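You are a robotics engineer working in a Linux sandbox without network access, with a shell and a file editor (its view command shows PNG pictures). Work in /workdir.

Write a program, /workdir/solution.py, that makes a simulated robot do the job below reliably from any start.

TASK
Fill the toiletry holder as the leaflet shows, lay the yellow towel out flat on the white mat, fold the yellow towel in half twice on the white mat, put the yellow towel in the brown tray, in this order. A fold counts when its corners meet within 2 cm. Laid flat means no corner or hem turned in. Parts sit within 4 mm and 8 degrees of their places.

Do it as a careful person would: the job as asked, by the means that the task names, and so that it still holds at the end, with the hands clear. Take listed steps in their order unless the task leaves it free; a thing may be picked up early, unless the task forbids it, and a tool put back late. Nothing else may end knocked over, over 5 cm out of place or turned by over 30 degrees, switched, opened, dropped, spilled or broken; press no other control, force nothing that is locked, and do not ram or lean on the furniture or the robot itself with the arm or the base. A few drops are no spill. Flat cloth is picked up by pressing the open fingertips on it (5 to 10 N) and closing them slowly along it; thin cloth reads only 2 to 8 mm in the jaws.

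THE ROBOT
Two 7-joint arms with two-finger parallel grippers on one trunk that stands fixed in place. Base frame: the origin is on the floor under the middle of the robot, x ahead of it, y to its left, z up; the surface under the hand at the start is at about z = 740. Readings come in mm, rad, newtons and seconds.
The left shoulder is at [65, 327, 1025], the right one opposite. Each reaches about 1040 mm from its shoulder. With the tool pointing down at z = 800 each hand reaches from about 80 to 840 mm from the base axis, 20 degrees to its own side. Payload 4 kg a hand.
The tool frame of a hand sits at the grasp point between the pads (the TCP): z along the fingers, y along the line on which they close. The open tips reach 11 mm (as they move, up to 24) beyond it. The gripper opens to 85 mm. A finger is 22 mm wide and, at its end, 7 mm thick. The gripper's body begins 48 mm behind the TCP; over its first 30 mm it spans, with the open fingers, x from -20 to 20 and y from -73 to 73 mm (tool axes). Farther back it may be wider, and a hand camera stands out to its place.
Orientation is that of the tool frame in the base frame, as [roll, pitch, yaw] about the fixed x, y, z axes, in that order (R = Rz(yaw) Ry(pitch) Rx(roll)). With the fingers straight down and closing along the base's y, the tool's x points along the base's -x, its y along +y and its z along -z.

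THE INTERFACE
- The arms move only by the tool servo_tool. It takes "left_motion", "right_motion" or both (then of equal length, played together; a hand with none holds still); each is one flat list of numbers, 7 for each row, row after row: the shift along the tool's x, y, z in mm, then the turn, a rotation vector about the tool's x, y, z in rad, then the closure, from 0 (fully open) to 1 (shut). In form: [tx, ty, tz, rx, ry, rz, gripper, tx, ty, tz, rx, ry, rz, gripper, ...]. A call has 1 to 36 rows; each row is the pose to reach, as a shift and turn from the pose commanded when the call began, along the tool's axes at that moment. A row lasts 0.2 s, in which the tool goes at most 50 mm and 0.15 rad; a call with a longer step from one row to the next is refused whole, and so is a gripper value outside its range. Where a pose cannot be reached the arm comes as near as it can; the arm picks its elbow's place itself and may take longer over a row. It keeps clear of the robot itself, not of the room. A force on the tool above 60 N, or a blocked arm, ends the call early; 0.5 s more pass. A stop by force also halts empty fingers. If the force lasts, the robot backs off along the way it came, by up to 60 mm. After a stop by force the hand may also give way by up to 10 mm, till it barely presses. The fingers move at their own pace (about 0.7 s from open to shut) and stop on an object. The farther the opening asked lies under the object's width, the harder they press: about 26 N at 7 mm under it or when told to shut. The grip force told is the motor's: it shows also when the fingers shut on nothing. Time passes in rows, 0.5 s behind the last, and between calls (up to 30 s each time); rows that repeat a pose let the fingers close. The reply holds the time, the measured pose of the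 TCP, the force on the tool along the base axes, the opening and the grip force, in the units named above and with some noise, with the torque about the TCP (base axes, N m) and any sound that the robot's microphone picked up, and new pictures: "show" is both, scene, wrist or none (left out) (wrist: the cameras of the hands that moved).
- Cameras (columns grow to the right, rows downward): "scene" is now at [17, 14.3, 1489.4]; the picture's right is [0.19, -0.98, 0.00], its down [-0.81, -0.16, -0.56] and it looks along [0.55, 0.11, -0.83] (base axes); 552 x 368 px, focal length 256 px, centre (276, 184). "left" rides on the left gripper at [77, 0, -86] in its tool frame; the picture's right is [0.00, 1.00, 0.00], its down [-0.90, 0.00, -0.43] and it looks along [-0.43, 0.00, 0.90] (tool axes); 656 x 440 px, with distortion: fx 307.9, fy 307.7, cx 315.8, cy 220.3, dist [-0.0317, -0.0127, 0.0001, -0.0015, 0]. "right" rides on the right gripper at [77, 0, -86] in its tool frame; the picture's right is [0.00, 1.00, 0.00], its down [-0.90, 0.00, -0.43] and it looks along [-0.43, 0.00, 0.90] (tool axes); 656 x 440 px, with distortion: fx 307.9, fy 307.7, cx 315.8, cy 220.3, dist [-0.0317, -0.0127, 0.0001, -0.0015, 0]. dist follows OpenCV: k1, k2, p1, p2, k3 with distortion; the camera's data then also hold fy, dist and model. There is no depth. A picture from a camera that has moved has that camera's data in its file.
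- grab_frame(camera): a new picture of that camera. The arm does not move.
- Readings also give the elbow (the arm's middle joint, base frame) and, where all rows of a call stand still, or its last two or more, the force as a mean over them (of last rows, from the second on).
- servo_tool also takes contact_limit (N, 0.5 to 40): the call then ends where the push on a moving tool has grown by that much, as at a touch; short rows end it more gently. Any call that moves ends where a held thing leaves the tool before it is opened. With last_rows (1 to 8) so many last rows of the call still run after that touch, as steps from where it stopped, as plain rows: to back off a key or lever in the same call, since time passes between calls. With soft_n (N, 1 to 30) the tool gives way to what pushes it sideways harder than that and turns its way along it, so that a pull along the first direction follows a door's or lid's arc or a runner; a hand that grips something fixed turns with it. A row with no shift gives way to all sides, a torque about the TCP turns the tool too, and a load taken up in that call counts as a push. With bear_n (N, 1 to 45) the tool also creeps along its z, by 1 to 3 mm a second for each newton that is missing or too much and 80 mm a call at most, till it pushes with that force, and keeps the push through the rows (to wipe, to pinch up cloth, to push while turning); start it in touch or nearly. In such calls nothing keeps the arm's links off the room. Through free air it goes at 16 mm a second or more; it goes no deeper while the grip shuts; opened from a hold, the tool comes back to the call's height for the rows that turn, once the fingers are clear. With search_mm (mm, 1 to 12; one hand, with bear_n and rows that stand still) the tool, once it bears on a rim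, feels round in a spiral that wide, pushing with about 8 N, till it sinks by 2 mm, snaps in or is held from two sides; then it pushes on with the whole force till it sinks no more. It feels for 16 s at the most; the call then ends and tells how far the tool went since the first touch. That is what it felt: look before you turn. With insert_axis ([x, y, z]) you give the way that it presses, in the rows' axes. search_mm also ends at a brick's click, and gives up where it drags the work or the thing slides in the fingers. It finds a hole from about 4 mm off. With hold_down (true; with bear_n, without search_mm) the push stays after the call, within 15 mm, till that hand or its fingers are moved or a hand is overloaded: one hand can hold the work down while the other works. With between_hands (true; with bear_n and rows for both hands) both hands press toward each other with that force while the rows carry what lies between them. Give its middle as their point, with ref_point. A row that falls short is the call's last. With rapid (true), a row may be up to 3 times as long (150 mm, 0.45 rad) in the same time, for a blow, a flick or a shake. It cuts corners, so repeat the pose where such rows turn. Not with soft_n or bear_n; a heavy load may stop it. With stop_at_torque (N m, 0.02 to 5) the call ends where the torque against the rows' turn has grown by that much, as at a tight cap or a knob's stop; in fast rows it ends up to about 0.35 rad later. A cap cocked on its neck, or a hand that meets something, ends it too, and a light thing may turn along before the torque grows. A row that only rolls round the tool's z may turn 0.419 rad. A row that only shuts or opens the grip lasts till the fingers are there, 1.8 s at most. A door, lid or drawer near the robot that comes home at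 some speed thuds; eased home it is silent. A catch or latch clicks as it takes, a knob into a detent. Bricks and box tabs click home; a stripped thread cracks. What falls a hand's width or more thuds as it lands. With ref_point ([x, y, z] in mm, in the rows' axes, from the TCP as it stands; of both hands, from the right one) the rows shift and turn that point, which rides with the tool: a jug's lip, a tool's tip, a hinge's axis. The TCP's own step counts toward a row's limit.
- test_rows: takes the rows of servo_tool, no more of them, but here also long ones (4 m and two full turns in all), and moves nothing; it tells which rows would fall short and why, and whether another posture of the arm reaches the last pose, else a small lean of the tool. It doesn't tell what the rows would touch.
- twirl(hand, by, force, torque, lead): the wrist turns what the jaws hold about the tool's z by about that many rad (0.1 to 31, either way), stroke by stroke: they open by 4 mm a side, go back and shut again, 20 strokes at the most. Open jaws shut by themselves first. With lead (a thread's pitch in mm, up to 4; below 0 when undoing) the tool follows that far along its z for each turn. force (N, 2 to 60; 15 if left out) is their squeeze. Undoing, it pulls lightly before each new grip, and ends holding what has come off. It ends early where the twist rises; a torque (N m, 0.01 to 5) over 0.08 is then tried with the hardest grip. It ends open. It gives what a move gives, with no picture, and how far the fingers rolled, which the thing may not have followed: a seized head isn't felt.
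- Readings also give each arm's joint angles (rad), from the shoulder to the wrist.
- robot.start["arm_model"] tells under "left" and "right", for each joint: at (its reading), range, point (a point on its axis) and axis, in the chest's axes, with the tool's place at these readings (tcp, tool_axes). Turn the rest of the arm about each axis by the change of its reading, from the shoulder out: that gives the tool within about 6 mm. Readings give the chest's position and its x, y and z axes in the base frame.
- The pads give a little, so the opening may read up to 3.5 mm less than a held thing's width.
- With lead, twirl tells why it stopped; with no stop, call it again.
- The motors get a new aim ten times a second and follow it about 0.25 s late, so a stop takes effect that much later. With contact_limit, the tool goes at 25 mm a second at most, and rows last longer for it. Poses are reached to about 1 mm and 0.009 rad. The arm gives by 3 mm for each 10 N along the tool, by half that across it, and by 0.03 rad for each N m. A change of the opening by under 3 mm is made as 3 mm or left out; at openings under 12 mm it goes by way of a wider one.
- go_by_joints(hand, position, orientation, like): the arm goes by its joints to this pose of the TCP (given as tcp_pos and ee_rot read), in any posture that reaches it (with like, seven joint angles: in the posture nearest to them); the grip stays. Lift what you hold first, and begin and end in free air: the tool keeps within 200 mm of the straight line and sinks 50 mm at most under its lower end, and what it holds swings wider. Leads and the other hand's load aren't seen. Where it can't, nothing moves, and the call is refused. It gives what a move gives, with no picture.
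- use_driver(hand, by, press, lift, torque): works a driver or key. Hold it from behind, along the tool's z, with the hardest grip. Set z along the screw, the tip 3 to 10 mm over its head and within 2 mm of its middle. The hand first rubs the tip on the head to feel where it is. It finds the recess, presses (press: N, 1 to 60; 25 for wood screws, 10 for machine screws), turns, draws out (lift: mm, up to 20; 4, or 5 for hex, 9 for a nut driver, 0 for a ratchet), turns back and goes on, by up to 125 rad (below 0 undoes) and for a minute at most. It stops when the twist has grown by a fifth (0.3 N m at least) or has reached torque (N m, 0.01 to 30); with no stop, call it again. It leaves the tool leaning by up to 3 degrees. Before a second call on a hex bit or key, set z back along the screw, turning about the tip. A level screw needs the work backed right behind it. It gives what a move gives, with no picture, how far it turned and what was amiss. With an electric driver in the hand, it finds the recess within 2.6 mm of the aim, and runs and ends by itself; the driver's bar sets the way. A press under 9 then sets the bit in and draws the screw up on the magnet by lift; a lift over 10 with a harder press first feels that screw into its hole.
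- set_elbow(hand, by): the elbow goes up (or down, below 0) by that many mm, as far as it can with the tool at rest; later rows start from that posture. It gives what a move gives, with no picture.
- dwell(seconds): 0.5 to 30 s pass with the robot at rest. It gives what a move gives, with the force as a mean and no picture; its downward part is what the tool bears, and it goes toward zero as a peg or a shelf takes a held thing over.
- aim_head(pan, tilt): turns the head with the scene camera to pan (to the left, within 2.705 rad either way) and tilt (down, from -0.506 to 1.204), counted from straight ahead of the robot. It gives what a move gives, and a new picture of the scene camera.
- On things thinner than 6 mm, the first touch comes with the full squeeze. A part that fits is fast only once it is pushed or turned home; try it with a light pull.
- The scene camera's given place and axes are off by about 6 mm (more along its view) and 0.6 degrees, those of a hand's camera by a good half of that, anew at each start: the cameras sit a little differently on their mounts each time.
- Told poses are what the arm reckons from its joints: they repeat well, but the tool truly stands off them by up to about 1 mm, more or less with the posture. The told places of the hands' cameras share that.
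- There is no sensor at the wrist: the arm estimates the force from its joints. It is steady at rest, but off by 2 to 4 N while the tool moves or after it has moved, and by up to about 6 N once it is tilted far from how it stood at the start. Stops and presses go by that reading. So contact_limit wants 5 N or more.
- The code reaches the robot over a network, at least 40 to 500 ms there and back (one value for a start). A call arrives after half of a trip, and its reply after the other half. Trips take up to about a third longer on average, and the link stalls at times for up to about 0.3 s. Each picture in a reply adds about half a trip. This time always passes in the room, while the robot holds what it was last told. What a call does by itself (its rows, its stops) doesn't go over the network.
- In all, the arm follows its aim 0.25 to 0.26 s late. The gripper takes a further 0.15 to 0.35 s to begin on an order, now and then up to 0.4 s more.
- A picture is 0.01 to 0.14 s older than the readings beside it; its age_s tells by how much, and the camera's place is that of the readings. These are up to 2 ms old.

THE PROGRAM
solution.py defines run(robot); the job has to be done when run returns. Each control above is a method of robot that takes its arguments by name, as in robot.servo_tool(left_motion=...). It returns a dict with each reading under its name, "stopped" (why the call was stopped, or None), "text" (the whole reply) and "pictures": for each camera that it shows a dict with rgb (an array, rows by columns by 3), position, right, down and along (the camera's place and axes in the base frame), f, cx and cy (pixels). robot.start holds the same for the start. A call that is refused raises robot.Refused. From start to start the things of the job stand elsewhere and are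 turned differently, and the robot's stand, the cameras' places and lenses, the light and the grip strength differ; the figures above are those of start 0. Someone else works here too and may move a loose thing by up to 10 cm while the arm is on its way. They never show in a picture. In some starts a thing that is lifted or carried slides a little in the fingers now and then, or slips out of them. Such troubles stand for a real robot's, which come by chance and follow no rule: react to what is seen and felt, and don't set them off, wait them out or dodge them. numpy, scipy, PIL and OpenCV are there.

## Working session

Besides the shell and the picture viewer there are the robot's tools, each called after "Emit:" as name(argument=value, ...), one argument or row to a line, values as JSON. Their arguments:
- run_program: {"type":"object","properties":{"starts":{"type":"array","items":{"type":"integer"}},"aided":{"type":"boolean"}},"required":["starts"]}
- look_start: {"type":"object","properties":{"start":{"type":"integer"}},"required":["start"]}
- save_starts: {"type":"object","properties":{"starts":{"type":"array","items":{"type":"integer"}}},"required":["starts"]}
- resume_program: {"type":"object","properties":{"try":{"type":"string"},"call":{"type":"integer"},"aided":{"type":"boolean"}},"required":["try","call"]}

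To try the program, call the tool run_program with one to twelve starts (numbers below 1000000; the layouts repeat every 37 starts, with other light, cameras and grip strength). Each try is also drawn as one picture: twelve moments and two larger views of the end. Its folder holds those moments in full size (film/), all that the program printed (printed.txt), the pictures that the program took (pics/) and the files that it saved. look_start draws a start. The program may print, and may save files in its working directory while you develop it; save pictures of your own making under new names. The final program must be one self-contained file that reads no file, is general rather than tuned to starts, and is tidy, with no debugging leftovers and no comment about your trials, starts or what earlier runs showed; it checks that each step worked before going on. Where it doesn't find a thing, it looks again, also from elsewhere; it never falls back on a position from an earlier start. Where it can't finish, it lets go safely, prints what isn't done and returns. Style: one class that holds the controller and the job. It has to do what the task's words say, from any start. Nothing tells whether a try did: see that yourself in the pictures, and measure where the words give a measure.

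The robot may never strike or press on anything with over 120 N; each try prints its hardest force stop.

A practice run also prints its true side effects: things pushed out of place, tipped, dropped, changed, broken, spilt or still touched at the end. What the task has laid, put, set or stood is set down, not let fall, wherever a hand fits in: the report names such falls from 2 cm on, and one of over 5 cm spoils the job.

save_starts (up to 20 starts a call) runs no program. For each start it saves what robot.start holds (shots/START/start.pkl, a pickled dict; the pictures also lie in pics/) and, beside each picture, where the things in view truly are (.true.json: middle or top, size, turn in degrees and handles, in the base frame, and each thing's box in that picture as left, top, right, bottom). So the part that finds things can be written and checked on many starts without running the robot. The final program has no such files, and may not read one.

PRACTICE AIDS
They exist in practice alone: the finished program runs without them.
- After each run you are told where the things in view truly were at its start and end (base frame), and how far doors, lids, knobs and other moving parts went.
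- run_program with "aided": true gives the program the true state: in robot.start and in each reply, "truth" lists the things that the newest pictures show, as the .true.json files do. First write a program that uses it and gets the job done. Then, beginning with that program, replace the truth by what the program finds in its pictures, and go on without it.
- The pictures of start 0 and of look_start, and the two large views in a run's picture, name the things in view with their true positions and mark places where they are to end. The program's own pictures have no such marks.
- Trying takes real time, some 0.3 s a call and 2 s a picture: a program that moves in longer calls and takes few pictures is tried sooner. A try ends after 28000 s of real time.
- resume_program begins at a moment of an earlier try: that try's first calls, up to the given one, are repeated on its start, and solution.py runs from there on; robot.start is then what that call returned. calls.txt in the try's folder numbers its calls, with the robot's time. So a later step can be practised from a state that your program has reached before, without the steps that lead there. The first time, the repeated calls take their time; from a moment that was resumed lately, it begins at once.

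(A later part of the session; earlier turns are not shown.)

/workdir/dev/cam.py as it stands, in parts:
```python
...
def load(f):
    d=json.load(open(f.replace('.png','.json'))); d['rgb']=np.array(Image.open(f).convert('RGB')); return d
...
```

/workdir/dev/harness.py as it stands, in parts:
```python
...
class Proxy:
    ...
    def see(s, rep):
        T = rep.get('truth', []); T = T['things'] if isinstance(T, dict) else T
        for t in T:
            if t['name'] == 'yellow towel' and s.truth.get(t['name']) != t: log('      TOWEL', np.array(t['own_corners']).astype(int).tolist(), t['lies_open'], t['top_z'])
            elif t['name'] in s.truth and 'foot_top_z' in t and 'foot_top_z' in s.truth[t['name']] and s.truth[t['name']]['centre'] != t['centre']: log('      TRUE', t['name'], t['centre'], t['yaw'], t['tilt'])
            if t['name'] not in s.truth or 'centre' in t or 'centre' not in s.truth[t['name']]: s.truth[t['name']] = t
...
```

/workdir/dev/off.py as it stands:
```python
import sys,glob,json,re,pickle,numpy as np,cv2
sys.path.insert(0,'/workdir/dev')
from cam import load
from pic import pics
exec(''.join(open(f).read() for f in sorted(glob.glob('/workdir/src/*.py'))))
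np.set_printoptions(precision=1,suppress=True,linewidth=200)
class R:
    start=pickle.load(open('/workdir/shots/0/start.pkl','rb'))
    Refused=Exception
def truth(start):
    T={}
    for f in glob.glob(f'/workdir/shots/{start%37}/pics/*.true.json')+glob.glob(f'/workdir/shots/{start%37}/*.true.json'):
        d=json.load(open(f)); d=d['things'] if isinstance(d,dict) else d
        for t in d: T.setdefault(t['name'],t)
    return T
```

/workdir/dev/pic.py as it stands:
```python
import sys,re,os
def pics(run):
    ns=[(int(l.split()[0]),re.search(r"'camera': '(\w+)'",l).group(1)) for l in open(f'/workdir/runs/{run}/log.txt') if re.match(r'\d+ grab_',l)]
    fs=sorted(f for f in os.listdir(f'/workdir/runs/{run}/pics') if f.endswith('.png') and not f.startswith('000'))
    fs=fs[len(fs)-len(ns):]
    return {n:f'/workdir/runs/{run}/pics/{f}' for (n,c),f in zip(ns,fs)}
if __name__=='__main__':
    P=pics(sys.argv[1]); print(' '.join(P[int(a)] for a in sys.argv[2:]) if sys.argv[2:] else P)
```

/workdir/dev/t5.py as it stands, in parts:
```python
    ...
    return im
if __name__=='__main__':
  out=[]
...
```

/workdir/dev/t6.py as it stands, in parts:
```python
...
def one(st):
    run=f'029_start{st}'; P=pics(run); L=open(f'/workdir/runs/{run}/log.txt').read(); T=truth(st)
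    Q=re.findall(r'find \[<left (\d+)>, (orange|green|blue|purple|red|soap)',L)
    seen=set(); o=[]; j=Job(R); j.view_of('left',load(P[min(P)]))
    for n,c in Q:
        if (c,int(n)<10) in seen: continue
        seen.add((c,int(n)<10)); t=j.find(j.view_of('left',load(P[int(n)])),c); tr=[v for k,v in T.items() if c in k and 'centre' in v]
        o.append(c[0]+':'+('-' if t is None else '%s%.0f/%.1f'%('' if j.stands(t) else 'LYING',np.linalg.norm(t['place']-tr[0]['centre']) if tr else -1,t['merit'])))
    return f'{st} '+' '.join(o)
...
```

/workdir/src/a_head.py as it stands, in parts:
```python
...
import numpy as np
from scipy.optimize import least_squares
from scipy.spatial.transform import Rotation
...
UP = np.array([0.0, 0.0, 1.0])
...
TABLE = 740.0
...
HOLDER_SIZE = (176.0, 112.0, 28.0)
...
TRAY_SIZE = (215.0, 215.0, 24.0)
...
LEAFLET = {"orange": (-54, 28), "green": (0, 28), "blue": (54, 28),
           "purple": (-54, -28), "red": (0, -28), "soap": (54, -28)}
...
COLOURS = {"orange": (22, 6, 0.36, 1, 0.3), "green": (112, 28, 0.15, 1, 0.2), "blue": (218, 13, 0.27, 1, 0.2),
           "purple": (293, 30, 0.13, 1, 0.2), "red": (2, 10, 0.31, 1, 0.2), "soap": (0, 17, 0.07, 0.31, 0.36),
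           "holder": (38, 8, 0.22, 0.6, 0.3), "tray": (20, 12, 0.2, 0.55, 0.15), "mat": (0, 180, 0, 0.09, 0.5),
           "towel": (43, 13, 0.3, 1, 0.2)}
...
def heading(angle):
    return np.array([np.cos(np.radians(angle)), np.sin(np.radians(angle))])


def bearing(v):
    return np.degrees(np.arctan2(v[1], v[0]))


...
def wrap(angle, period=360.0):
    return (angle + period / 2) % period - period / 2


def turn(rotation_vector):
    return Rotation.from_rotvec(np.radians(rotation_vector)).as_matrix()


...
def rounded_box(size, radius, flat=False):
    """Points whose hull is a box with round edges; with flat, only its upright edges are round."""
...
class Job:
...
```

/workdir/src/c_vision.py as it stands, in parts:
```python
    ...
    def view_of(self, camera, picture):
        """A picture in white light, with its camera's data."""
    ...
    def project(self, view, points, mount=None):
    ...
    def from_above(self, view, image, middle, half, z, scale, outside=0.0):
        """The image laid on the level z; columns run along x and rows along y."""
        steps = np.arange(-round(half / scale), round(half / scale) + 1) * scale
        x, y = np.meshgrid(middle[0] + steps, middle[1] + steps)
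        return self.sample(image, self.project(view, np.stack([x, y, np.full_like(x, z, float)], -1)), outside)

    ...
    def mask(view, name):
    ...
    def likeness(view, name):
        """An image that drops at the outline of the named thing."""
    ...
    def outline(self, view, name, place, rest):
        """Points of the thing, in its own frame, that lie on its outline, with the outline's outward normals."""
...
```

View /tmp/a.png

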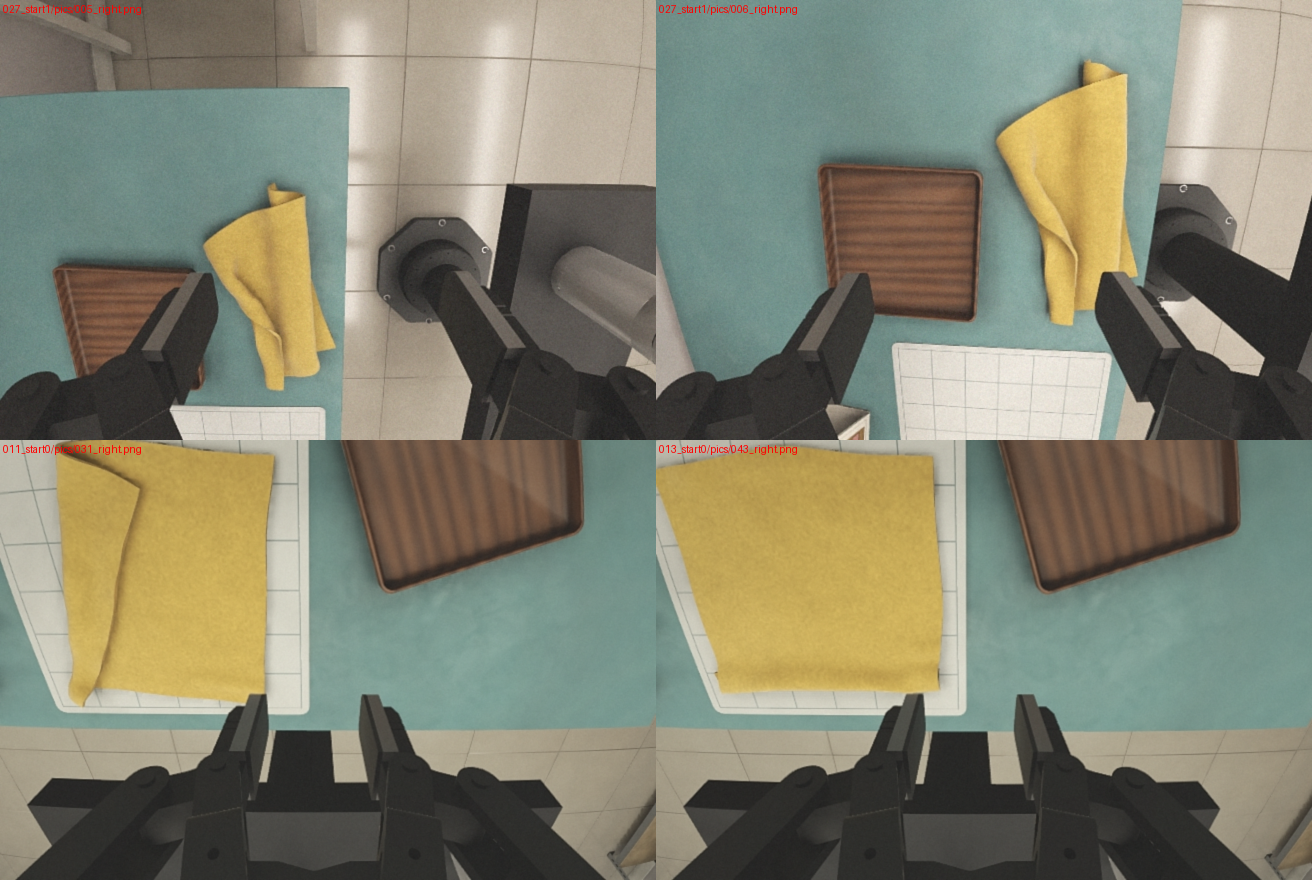

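```bash
cd /workdir && cat > dev/t7.py <<'E'
exec(open('/workdir/dev/off.py').read())
rows=[]
for i in range(37):
    T=truth(i); h=T['toiletry holder']; m=np.array(T['white mat'].get('top',T['white mat'].get('centre')))
    Rm=turn(h['yaw']*UP); c=np.array(h['centre'])
    B=np.array([[x,y,0] for x in np.linspace(-88,88,45) for y in np.linspace(-56,56,29)])@Rm.T+c-m
    B=B[abs(B[:,0])<175]; bo=np.array([[*p,0] for n,p in LEAFLET.items() if n!='soap'])@Rm.T+c-m
    k=B[:,1].argmin() if len(B) else 0
    tr=T['brown tray']; t=np.array(tr.get('top',tr.get('centre')))-m
    Tb=rounded_box(TRAY_SIZE,10,True)@turn(tr['yaw']*UP).T+t
    rows.append((B[k,1] if len(B) else 999,i,m[:2],B[k,0] if len(B) else 0,bo[:,1].min()-16,Tb[:,1].max(),t[:2],tr['yaw']))
for r in sorted(rows,key=lambda r:r[0]): print('%2d mat %s holder edge y %.0f at x %.0f bottle y %.0f | tray maxy %.0f at %s %d'%(r[1],r[2].astype(int).tolist(),r[0],r[3],r[4],r[5],r[6].astype(int).tolist(),r[7]))
E
python3 dev/t7.py
```

```text
25 mat [530, 100] holder edge y 82 at x -58 bottle y 142 | tray maxy -220 at [126, -337] -96
10 mat [530, 150] holder edge y 99 at x -59 bottle y 125 | tray maxy -223 at [131, -347] -79
23 mat [630, 50] holder edge y 99 at x -49 bottle y 127 | tray maxy -200 at [129, -317] -84
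12 mat [530, 150] holder edge y 105 at x -62 bottle y 131 | tray maxy -209 at [156, -332] -100
27 mat [630, 50] holder edge y 109 at x -101 bottle y 156 | tray maxy -205 at [133, -332] -77
16 mat [530, 150] holder edge y 118 at x -170 bottle y 138 | tray maxy -205 at [145, -321] -95
18 mat [530, 150] holder edge y 122 at x -166 bottle y 140 | tray maxy -206 at [122, -322] -85
 6 mat [630, 50] holder edge y 126 at x -104 bottle y 140 | tray maxy -203 at [196, -332] -105
22 mat [530, 50] holder edge y 163 at x -71 bottle y 185 | tray maxy -232 at [125, -346] -94
 7 mat [630, 50] holder edge y 171 at x -8 bottle y 191 | tray maxy -194 at [200, -327] -71
15 mat [530, 150] holder edge y 191 at x -158 bottle y 209 | tray maxy -226 at [141, -340] -94
26 mat [580, 150] holder edge y 191 at x -164 bottle y 210 | tray maxy -209 at [172, -340] -73
17 mat [530, 50] holder edge y 193 at x -160 bottle y 216 | tray maxy -179 at [191, -302] -80
 9 mat [530, 150] holder edge y 194 at x -66 bottle y 214 | tray maxy -231 at [136, -356] -78
19 mat [580, 100] holder edge y 195 at x -57 bottle y 214 | tray maxy -186 at [156, -330] -58
 4 mat [530, 150] holder edge y 196 at x -124 bottle y 228 | tray maxy -205 at [157, -319] -94
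33 mat [530, 0] holder edge y 196 at x -71 bottle y 216 | tray maxy -211 at [146, -352] -118
21 mat [530, 100] holder edge y 200 at x -12 bottle y 220 | tray maxy -220 at [142, -341] -99
20 mat [580, 100] holder edge y 200 at x -43 bottle y 219 | tray maxy -205 at [214, -322] -84
 8 mat [630, 100] holder edge y 201 at x -157 bottle y 220 | tray maxy -194 at [127, -303] -91
28 mat [530, 50] holder edge y 203 at x -164 bottle y 221 | tray maxy -228 at [176, -342] -94
 5 mat [530, 0] holder edge y 204 at x -48 bottle y 224 | tray maxy -214 at [174, -338] -79
 2 mat [530, 100] holder edge y 205 at x -88 bottle y 228 | tray maxy -200 at [161, -343] -59
30 mat [530, 50] holder edge y 208 at x -160 bottle y 234 | tray maxy -208 at [181, -327] -97
13 mat [580, 100] holder edge y 212 at x -24 bottle y 234 | tray maxy -216 at [157, -324] -90
32 mat [530, 50] holder edge y 212 at x -161 bottle y 235 | tray maxy -186 at [151, -298] -87
11 mat [530, 150] holder edge y 223 at x -163 bottle y 249 | tray maxy -209 at [194, -318] -91
14 mat [630, 100] holder edge y 227 at x -152 bottle y 255 | tray maxy -195 at [119, -309] -86
24 mat [580, 100] holder edge y 228 at x -63 bottle y 247 | tray maxy -206 at [149, -318] -93
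29 mat [630, 0] holder edge y 233 at x -61 bottle y 255 | tray maxy -233 at [139, -344] -92
 1 mat [630, 100] holder edge y 235 at x -168 bottle y 253 | tray maxy -232 at [138, -343] -92
36 mat [630, 50] holder edge y 237 at x -135 bottle y 263 | tray maxy -229 at [147, -345] -95
35 mat [530, 100] holder edge y 244 at x -63 bottle y 266 | tray maxy -197 at [127, -318] -81
34 mat [530, 100] holder edge y 247 at x -172 bottle y 265 | tray maxy -206 at [177, -340] -110
 3 mat [580, 150] holder edge y 249 at x -63 bottle y 271 | tray maxy -218 at [117, -330] -93
31 mat [530, 50] holder edge y 310 at x -56 bottle y 329 | tray maxy -184 at [230, -305] -81
 0 mat [530, 150] holder edge y 320 at x -27 bottle y 356 | tray maxy -188 at [136, -321] -71
```

```bash
cd /workdir && cat > src/e_sight.py <<'E'

    # ---------------------------------------------------------------- seeing the towel

    def silhouette(self, view, near):
        """The towel's outline on the table, counter-clockwise with a point each mm, or None if it is not in view."""
        h, s, _ = np.moveaxis(view["hsv"], -1, 0)
        yellow = self.likeness(view, "towel") * (abs(wrap(h - COLOURS["towel"][0])) < 2 * COLOURS["towel"][1])
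        core = self.mask(view, "towel") & (s > 0.38)
        if "holder" in self.seen:
            holder = self.seen["holder"]
            block = holder["place"] + rounded_box(np.add(HOLDER_SIZE, 8), 1, True) @ holder["turn"].T
            cover = np.zeros(core.shape, np.uint8)
            cv2.fillConvexPoly(cover, cv2.convexHull(self.project(view, block).round().astype(np.int32)), 1)
            yellow, core = yellow * (cover == 0), core & (cover == 0)
        half, level = 480, TABLE + 6
        yellow, core = (self.from_above(view, image, near, half, level, 1) for image in (yellow, core))
        _, labels, stats, middles = cv2.connectedComponentsWithStats(cv2.erode(np.uint8(core > 0.5), np.ones((7, 7))))
        weights = stats[1:, cv2.CC_STAT_AREA] * (np.linalg.norm(middles[1:] - half, axis=1) < 330)
        if not weights.size or weights.max() < 5000:
            return None
        core = labels == weights.argmax() + 1
        cloth = (yellow > 0.42 * np.median(yellow[core])) & (cv2.dilate(np.uint8(core), np.ones((31, 31))) > 0)
        contours, _ = cv2.findContours(cv2.morphologyEx(np.uint8(cloth), cv2.MORPH_OPEN, np.ones((3, 3))),
                                       cv2.RETR_EXTERNAL, cv2.CHAIN_APPROX_NONE)
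        contour = max(contours, key=cv2.contourArea)
        contour = contour[::1 if cv2.contourArea(contour, True) > 0 else -1, 0] + (np.array(near[:2]) - half)
        closed = gaussian_filter1d(contour, 1.5, axis=0, mode="wrap")[[*range(len(contour)), 0]]
        run = np.append(0, np.linalg.norm(np.diff(closed, axis=0), axis=1).cumsum())
        return np.array([np.interp(np.arange(run[-1]), run, coordinate) for coordinate in closed.T]).T

    @staticmethod
    def area(outline):
        return cv2.contourArea(outline.astype(np.float32))

    @staticmethod
    def box(outline):
        """The middle, axes and side lengths of the least rectangle round an outline; the first axis is nearest x."""
        angle = wrap(cv2.minAreaRect(outline.astype(np.float32))[2], 90)
        axes = np.array([heading(angle), heading(angle + 90)])
        local = outline @ axes.T
        return (local.min(0) + local.max(0)) / 2 @ axes, axes, np.ptp(local, axis=0)

    def corners(self, outline):
        """The corners of a squarish outline: near right, far right, far left, near left."""
        axes = self.box(outline)[1]
        diagonals = np.array([[-1, -1], [1, -1], [1, 1], [-1, 1]]) @ axes
        return outline[(outline @ diagonals.T).argmax(0)] + 1.5 * diagonals

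    @staticmethod
    def tips(outline):
        """The outline's pointed places, each with how far it is from a clean right angle."""
        def bend(arm):
            back, ahead = outline - np.roll(outline, arm, 0), np.roll(outline, -arm, 0) - outline
            return wrap(bearing(ahead.T) - bearing(back.T))

        sharp = bend(14)
        peaks = np.flatnonzero((sharp > 40) & (sharp == maximum_filter1d(sharp, 31, mode="wrap")))
        return peaks, (abs(sharp - 85) + abs(bend(40) - 88))[peaks] / 2
E
python3 - <<'E'
s=open('/workdir/src/a_head.py').read()
s=s.replace("from scipy.optimize import","from scipy.ndimage import gaussian_filter1d, maximum_filter1d\nfrom scipy.optimize import")
open('/workdir/src/a_head.py','w').write(s)
E
cat > dev/t8.py <<'E'
exec(open('/workdir/dev/off.py').read())
from PIL import Image
def draw(j,v,near,half=230,extra=(),k=1.0):
    o=j.silhouette(v,near); im=(j.from_above(v,v['rgb'],near,half,746,1/k)*300).clip(0,255).astype(np.uint8)
    px=lambda p:tuple(((np.array(p)[:2]-near[:2]+half)*k).round().astype(int).tolist())
    txt=''
    if o is not None:
        for p in o[::3]: cv2.circle(im,px(p),0,(255,0,0),-1)
        pk,q=j.tips(o)
        for i in pk: cv2.circle(im,px(o[i]),4,(0,0,255),1)
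        C=j.corners(o); txt='%.2f %s'%(j.area(o)/290**2,np.linalg.norm(C-np.roll(C,-1,0),axis=1).round().astype(int).tolist())
    for p in extra: cv2.drawMarker(im,px(p),(0,0,0),0,7)
    im=np.ascontiguousarray(im.transpose(1,0,2)[::-1,::-1]); n=im.shape[0]-1
    if o is not None:
        for i,qq in zip(pk,q): a,b=px(o[i]); cv2.putText(im,'%d'%qq,(n-b+4,n-a),0,0.4,(0,0,255))
    cv2.putText(im,txt,(4,14),0,0.45,(200,0,0)); return im
def sheet(ims,cols,out='/tmp/a.png'):
    ims=list(ims)+[ims[0]*0]*(-len(ims)%cols)
    Image.fromarray(np.vstack([np.hstack(ims[i:i+cols]) for i in range(0,len(ims),cols)])).save(out)
if __name__=='__main__':
    ims=[]
    for s in (1,3,5):
        j=Job(R); j.view_of('right',load(f'/workdir/runs/027_start{s}/pics/005_right.png')); T=truth(s)['yellow towel']
        ims.append(draw(j,j.view_of('right',load(f'/workdir/runs/027_start{s}/pics/006_right.png')),np.array(T['centre']),extra=T['own_corners']))
    for f in ('011_start0/pics/031_right.png','013_start0/pics/043_right.png','014_start0/pics/052_right.png'):
        j=Job(R); j.view_of('right',load('/workdir/start0/pics/000_right.png')); ims.append(draw(j,j.view_of('right',load('/workdir/runs/'+f)),np.array([530,150])))
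    sheet(ims,3)
E
python3 dev/t8.py
```

```text
(no output)
```

View /tmp/a.png

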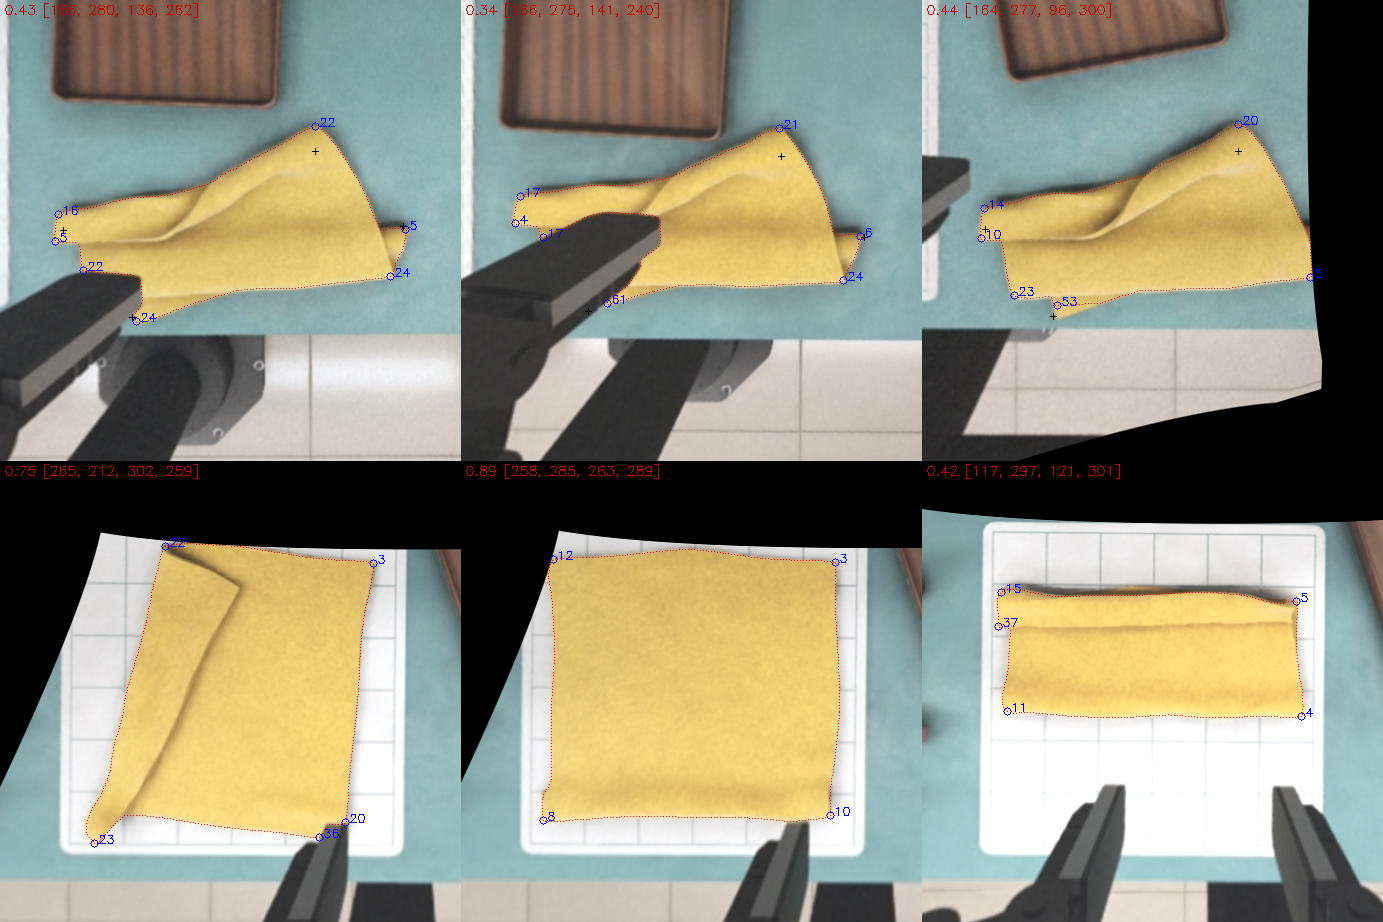

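```bash
cd /workdir && ls . src dev runs && cat dev/mk.sh && cat src/a_head.py src/b_motion.py
```

```text
.:
__pycache__
dev
pics
runs
shots
solution.py
src
start0

dev:
a.png
b.png
base.py
bg.py
cam.py
col.py
col2.py
col3.py
e1.py
e2.py
e3.py
e4.py
harness.py
hg.py
last.sh
leaf.py
m0.png
m12.png
m24.png
m36.png
mk.sh
mont.py
off.py
p.sh
pic.py
slides.py
t1.py
t2.py
t3.py
t4.py
t5.py
t6.py
t7.py
t8.py
tv.py
tv2.py
tv3.py
tv4.py
v.py
x_all.py
x_top.py

runs:
002_start1
004_start0
005_start0
006_start0
007_start0
008_start0
009_start0
010_start0
011_start0
012_start0
013_start0
014_start0
015_start0
016_start0
017_start0
018_start0
019_start0
020_start0
021_start0
022_start0
023_start0
024_start0
025_start0
026_start0
027_start1
027_start2
027_start3
027_start4
027_start5
027_start6
028_start0
028_start13
028_start27
028_start6
029_start1
029_start10
029_start16
029_start2
029_start27
029_start29
029_start3
029_start6
030_start10
030_start2
030_start27
030_start29
030_start40
030_start45

src:
a_head.py
b_motion.py
c_vision.py
d_holder.py
e_sight.py
z_run.py
#!/bin/bash
# mk.sh [experiment file] : build solution.py ; without argument the clean program
cd /workdir
if [ -z "$1" ]; then cat src/*.py > solution.py; else cat src/*.py $1 dev/harness.py > solution.py; fi
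python3 -m py_compile solution.py && wc -l solution.py
"""Fill the toiletry holder, then spread the towel on the mat, fold it twice and put it in the tray.

Lengths are in mm and angles in degrees. A hand's pose is [x, y, z, yaw, lean x, lean y, opening]:
the place of its shut fingertips, the bearing of its camera, and the way the fingers lean from
straight down.
"""
import cv2
import numpy as np
from scipy.ndimage import gaussian_filter1d, maximum_filter1d
from scipy.optimize import least_squares
from scipy.spatial.transform import Rotation

HANDS = ("left", "right")
SHOULDER = {"left": np.array([60.0, 330.0, 1025.0]), "right": np.array([60.0, -330.0, 1025.0])}
FULL_OPENING = 85.3
TIP = 24.0  # from the TCP to the shut fingertips
CAMERA = np.array([77.0, 0.0, -86.0 - TIP])  # from the shut fingertips, in the tool's axes
UP = np.array([0.0, 0.0, 1.0])
# The hand as balls [x, y, z, radius] about the shut fingertips; those of a finger ride on its pad.
FINGER_BALLS = np.array([[x, y, z, r] for x in (-7, 7)
                         for y, z, r in ((3.5, -4, 4), (8, -22, 6), (17, -38, 8), (24, -52, 8))], float)
BODY_BALLS = np.array([[0, 48, -88, 18], [0, 15, -95, 22], [0, 10, -125, 36], [0, 0, -170, 48], [0, 0, -230, 48],
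                       [50, 10, -135, 20], [82, 12, -118, 19], [82, 32, -118, 19]], float)
DIRECTIONS = np.array([d / np.linalg.norm(d) for d in np.mgrid[-2:3, -2:3, -2:3].reshape(3, -1).T if d.any()])

TABLE = 740.0
TABLE_RGB = np.array([0.37, 0.48, 0.487])  # in white light
TOWEL = 290.0
HOLDER_SIZE = (176.0, 112.0, 28.0)
RECESS_DEPTH = 20.0
SOAP_SIZE = (50.0, 20.0, 45.0)
MAT_SIZE = (340.0, 350.0, 2.0)
TRAY_SIZE = (215.0, 215.0, 24.0)
BOTTLE_RINGS = (((13, -43), (16, -39), (16, 15), (15, 19), (12.5, 23)), ((11.75, 23), (11.75, 43)))
LABEL = 22.0

# The leaflet's steps, with each part's place in the holder as seen from above.
LEAFLET = {"orange": (-54, 28), "green": (0, 28), "blue": (54, 28),
           "purple": (-54, -28), "red": (0, -28), "soap": (54, -28)}
BOTTLES = [name for name in LEAFLET if name != "soap"]

# Hue, its tolerance, least and most saturation, least brightness.
COLOURS = {"orange": (22, 6, 0.36, 1, 0.3), "green": (112, 28, 0.15, 1, 0.2), "blue": (218, 13, 0.27, 1, 0.2),
           "purple": (293, 30, 0.13, 1, 0.2), "red": (2, 10, 0.31, 1, 0.2), "soap": (0, 17, 0.07, 0.31, 0.36),
           "holder": (38, 8, 0.22, 0.6, 0.3), "tray": (20, 12, 0.2, 0.55, 0.15), "mat": (0, 180, 0, 0.09, 0.5),
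           "towel": (43, 13, 0.3, 1, 0.2)}


class Setback(Exception):
    """A step did not come out as it should."""


def unit(v):
    return np.asarray(v, float) / max(np.linalg.norm(v), 1e-9)


def heading(angle):
    return np.array([np.cos(np.radians(angle)), np.sin(np.radians(angle))])


def bearing(v):
    return np.degrees(np.arctan2(v[1], v[0]))


def across(v):
    return np.array([-v[1], v[0]])


def wrap(angle, period=360.0):
    return (angle + period / 2) % period - period / 2


def turn(rotation_vector):
    return Rotation.from_rotvec(np.radians(rotation_vector)).as_matrix()


def frame(pose):
    """The tool's axes at a pose."""
    return turn([pose[5], -pose[4], 0]) @ turn(pose[3] * UP) @ np.diag([1.0, -1.0, -1.0])


def ring(radius, z, count=36):
    return np.array([[*(radius * heading(a)), z] for a in np.arange(count) * 360 / count])


def rounded_box(size, radius, flat=False):
    """Points whose hull is a box with round edges; with flat, only its upright edges are round."""
    corners = np.array([[x, y, z] for x in (-1, 1) for y in (-1, 1) for z in (-1, 1)])
    inner = np.array(size) / 2 - radius * np.array([1, 1, 0 if flat else 1])
    levels = (0,) if flat else (-1, -0.7, 0, 0.7, 1)
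    ball = np.vstack([ring(radius * np.sqrt(1 - s * s), radius * s, 8) for s in levels])
    return ((corners * inner)[:, None] + ball).reshape(-1, 3)


class Job:
    def __init__(self, robot):
        self.robot = robot
        self.state = dict(robot.start)
        self.opening = {h: FULL_OPENING for h in HANDS}
        self.gain = {}
        self.mount = {camera: np.zeros(6) for camera in (*HANDS, "scene")}
        self.seen = {}
        self.filled = []
        self.held = None
        self.shapes = {name: [np.vstack([ring(*r) for r in part]) for part in BOTTLE_RINGS] for name in BOTTLES}
        self.shapes.update(soap=[rounded_box(SOAP_SIZE, 2.5)], holder=[rounded_box(HOLDER_SIZE, 2, True)],
                           mat=[rounded_box(MAT_SIZE, 12, True)], tray=[rounded_box(TRAY_SIZE, 10, True)])
        self.extents = {name: [(part @ DIRECTIONS.T).max(0) for part in parts] for name, parts in self.shapes.items()}

    # ---------------------------------------------------------------- arms

    def pose(self, hand):
        axes = Rotation.from_euler("xyz", self.state[hand + "_ee_rot"]).as_matrix()
        return self.pose_at(hand, self.state[hand + "_tcp_pos"] + TIP * axes[:, 2], axes, self.opening[hand])

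    @staticmethod
    def pose_at(hand, tips, axes, opening):
        lean = unit(axes[:2, 2]) * np.degrees(np.arccos(np.clip(-axes[2, 2], -1, 1)))
        yaw = bearing(turn([-lean[1], lean[0], 0]) @ axes[:, 0])
        outward = bearing(tips - SHOULDER[hand])
        return np.array([*tips, outward + wrap(yaw - outward), *lean, opening])

    @staticmethod
    def changed(pose, shift=(0, 0, 0), z=None, opening=None):
        pose = np.array(pose, float)
        pose[:3] += shift
        pose[2] = pose[2] if z is None else z
        pose[6] = pose[6] if opening is None else opening
        return pose

    def width(self, hand):
        return self.state[hand + "_gripper_width"]

    @staticmethod
    def slack(hand, pose):
        """Roughly how far, in mm, a pose lies inside what the arm reaches with its elbow up."""
        upper_arm, forearm, wrist_to_tips = 420.8, 314.4, 309.5 + TIP
        fingers = frame(pose)[:, 2]
        wrist = pose[:3] - wrist_to_tips * fingers - SHOULDER[hand]
        span = np.linalg.norm(wrist)
        if not 270 < span < 705:
            return min(705 - span, span - 270)
        slope = np.arcsin(wrist[2] / span) - np.arccos((span ** 2 + forearm ** 2 - upper_arm ** 2) / (2 * span * forearm))
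        bend = np.degrees(np.arccos(np.append(unit(wrist[:2]) * np.cos(slope), np.sin(slope)) @ fingers))
        roll = abs(pose[3] - bearing(wrist))
        return min(705 - span, span - 270, 3 * (108 - bend), 3 * (152 - roll))

    def clearance(self, pose, ignore=()):
        """The least gap between a hand at this pose and the things seen on the table."""
        balls = np.vstack([FINGER_BALLS + [0, pose[6] / 2, 0, 0], BODY_BALLS])
        balls = np.vstack([balls, balls * [1, -1, 1, 1]])
        centres, radii = pose[:3] + balls[:, :3] @ frame(pose).T, balls[:, 3]
        gaps = [(centres[:, 2] - radii - TABLE)[balls[:, 2] < -30].min()]
        for name, thing in self.seen.items():
            if name not in ignore and name != "mat":
                along = (centres - thing["place"]) @ thing["turn"] @ DIRECTIONS.T
                gaps += [((along - extent).max(1) - radii).min() for extent in self.extents[name]]
        return min(gaps)

    def within_reach(self, hand, pose):
        """The pose, leaning toward or away from the shoulder as far as the reach demands."""
        outward = unit((pose[:3] - SHOULDER[hand])[:2])
        options = [np.array(pose) + [0, 0, 0, 0, *(lean * outward), 0] for lean in sorted(range(-30, 61), key=abs)]
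        return max(options, key=lambda option: min(self.slack(hand, option), 0))

    def play(self, rows, **options):
        """Run rows of poses, one list for each hand. Returns why they ended early, or None."""
        for first in range(0, len(next(iter(rows.values()))), 36):
            for hand, poses in rows.items():
                now = self.pose(hand)
                axes = frame(now)
                options[hand + "_motion"] = [float(v) for pose in poses[first:first + 36] for v in (
                    *(pose[:3] - TIP * frame(pose)[:, 2] - now[:3] + TIP * axes[:, 2]) @ axes,
                    *Rotation.from_matrix(axes.T @ frame(pose)).as_rotvec(),
                    np.clip(1 - pose[6] / FULL_OPENING, 0, 1))]
                self.opening[hand] = poses[first:first + 36][-1][6]
            reply = self.robot.servo_tool(**options)
            self.state.update(reply)
            if reply["stopped"] or "out of reach" in reply["text"]:
                return reply["stopped"] or "out of reach"
        return None

    def follow(self, paths, step=42, rest=1, **options):
        """Take the hands in step through their lists of poses. Returns why they ended early, or None."""
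        rows = {hand: [self.pose(hand)] for hand in paths}
        for goals in zip(*paths.values()):
            legs = [np.asarray(goal, float) - rows[hand][-1] for hand, goal in zip(paths, goals)]
            count = int(max(max(np.linalg.norm(leg[:3]) / step, np.linalg.norm(leg[3:6]) / 7) for leg in legs)) + 1
            for hand, leg in zip(paths, legs):
                rows[hand] += [rows[hand][-1] + leg * (i + 1) / count for i in range(count)]
        return self.play({hand: poses[1:] + poses[-1:] * rest for hand, poses in rows.items()}, **options)

    def move(self, paths, **options):
        """Follow paths that nothing should get in the way of."""
        stopped = self.follow(paths, **options)
        if stopped:
            raise Setback(f"a move ended early: {stopped}")

    def travel(self, hand, goal, height=925):
        """Go to a pose by way of a height at which the hand clears what stands on the table."""
        now = self.pose(hand)
        level = max(height, min(now[2], goal[2]))
        up = [self.within_reach(hand, self.changed(now, z=level))] if now[2] < level - 5 else []
        over = [self.within_reach(hand, self.changed(goal, z=level))] if goal[2] < level - 5 else []
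        self.move({hand: up + over + [goal]})

    def set_opening(self, hand, opening):
        self.play({hand: [self.changed(self.pose(hand), opening=opening)] * 3})

    def take_posture(self, hand):
        """Bring an arm, elbow up, to the pose from which it works."""
        side = 1 if hand == "left" else -1
        axes = frame([0, 0, 0, 90 * side, 0, 0])
        self.state.update(self.robot.go_by_joints(
            hand=hand, position=[450.0, 330.0 * side, 1050.0], like=[0, 0.4, 0, 1.5, 0, 1.2, -1.57],
            orientation=Rotation.from_matrix(axes).as_euler("xyz").tolist()))

    def over(self, hand, point, height, yaw, lean=(0, 0)):
        """A pose with the hand's camera at a height above a point, which it sees clear of the fingers."""
        aside = max(0.22 - unit(lean) @ heading(yaw) * np.tan(np.radians(np.linalg.norm(lean))), 0) * (height - TABLE)
        pose = np.array([*(point[:2] + aside * heading(yaw)), height, yaw, *lean, self.opening[hand]], float)
        return self.changed(pose, -frame(pose) @ CAMERA)
```

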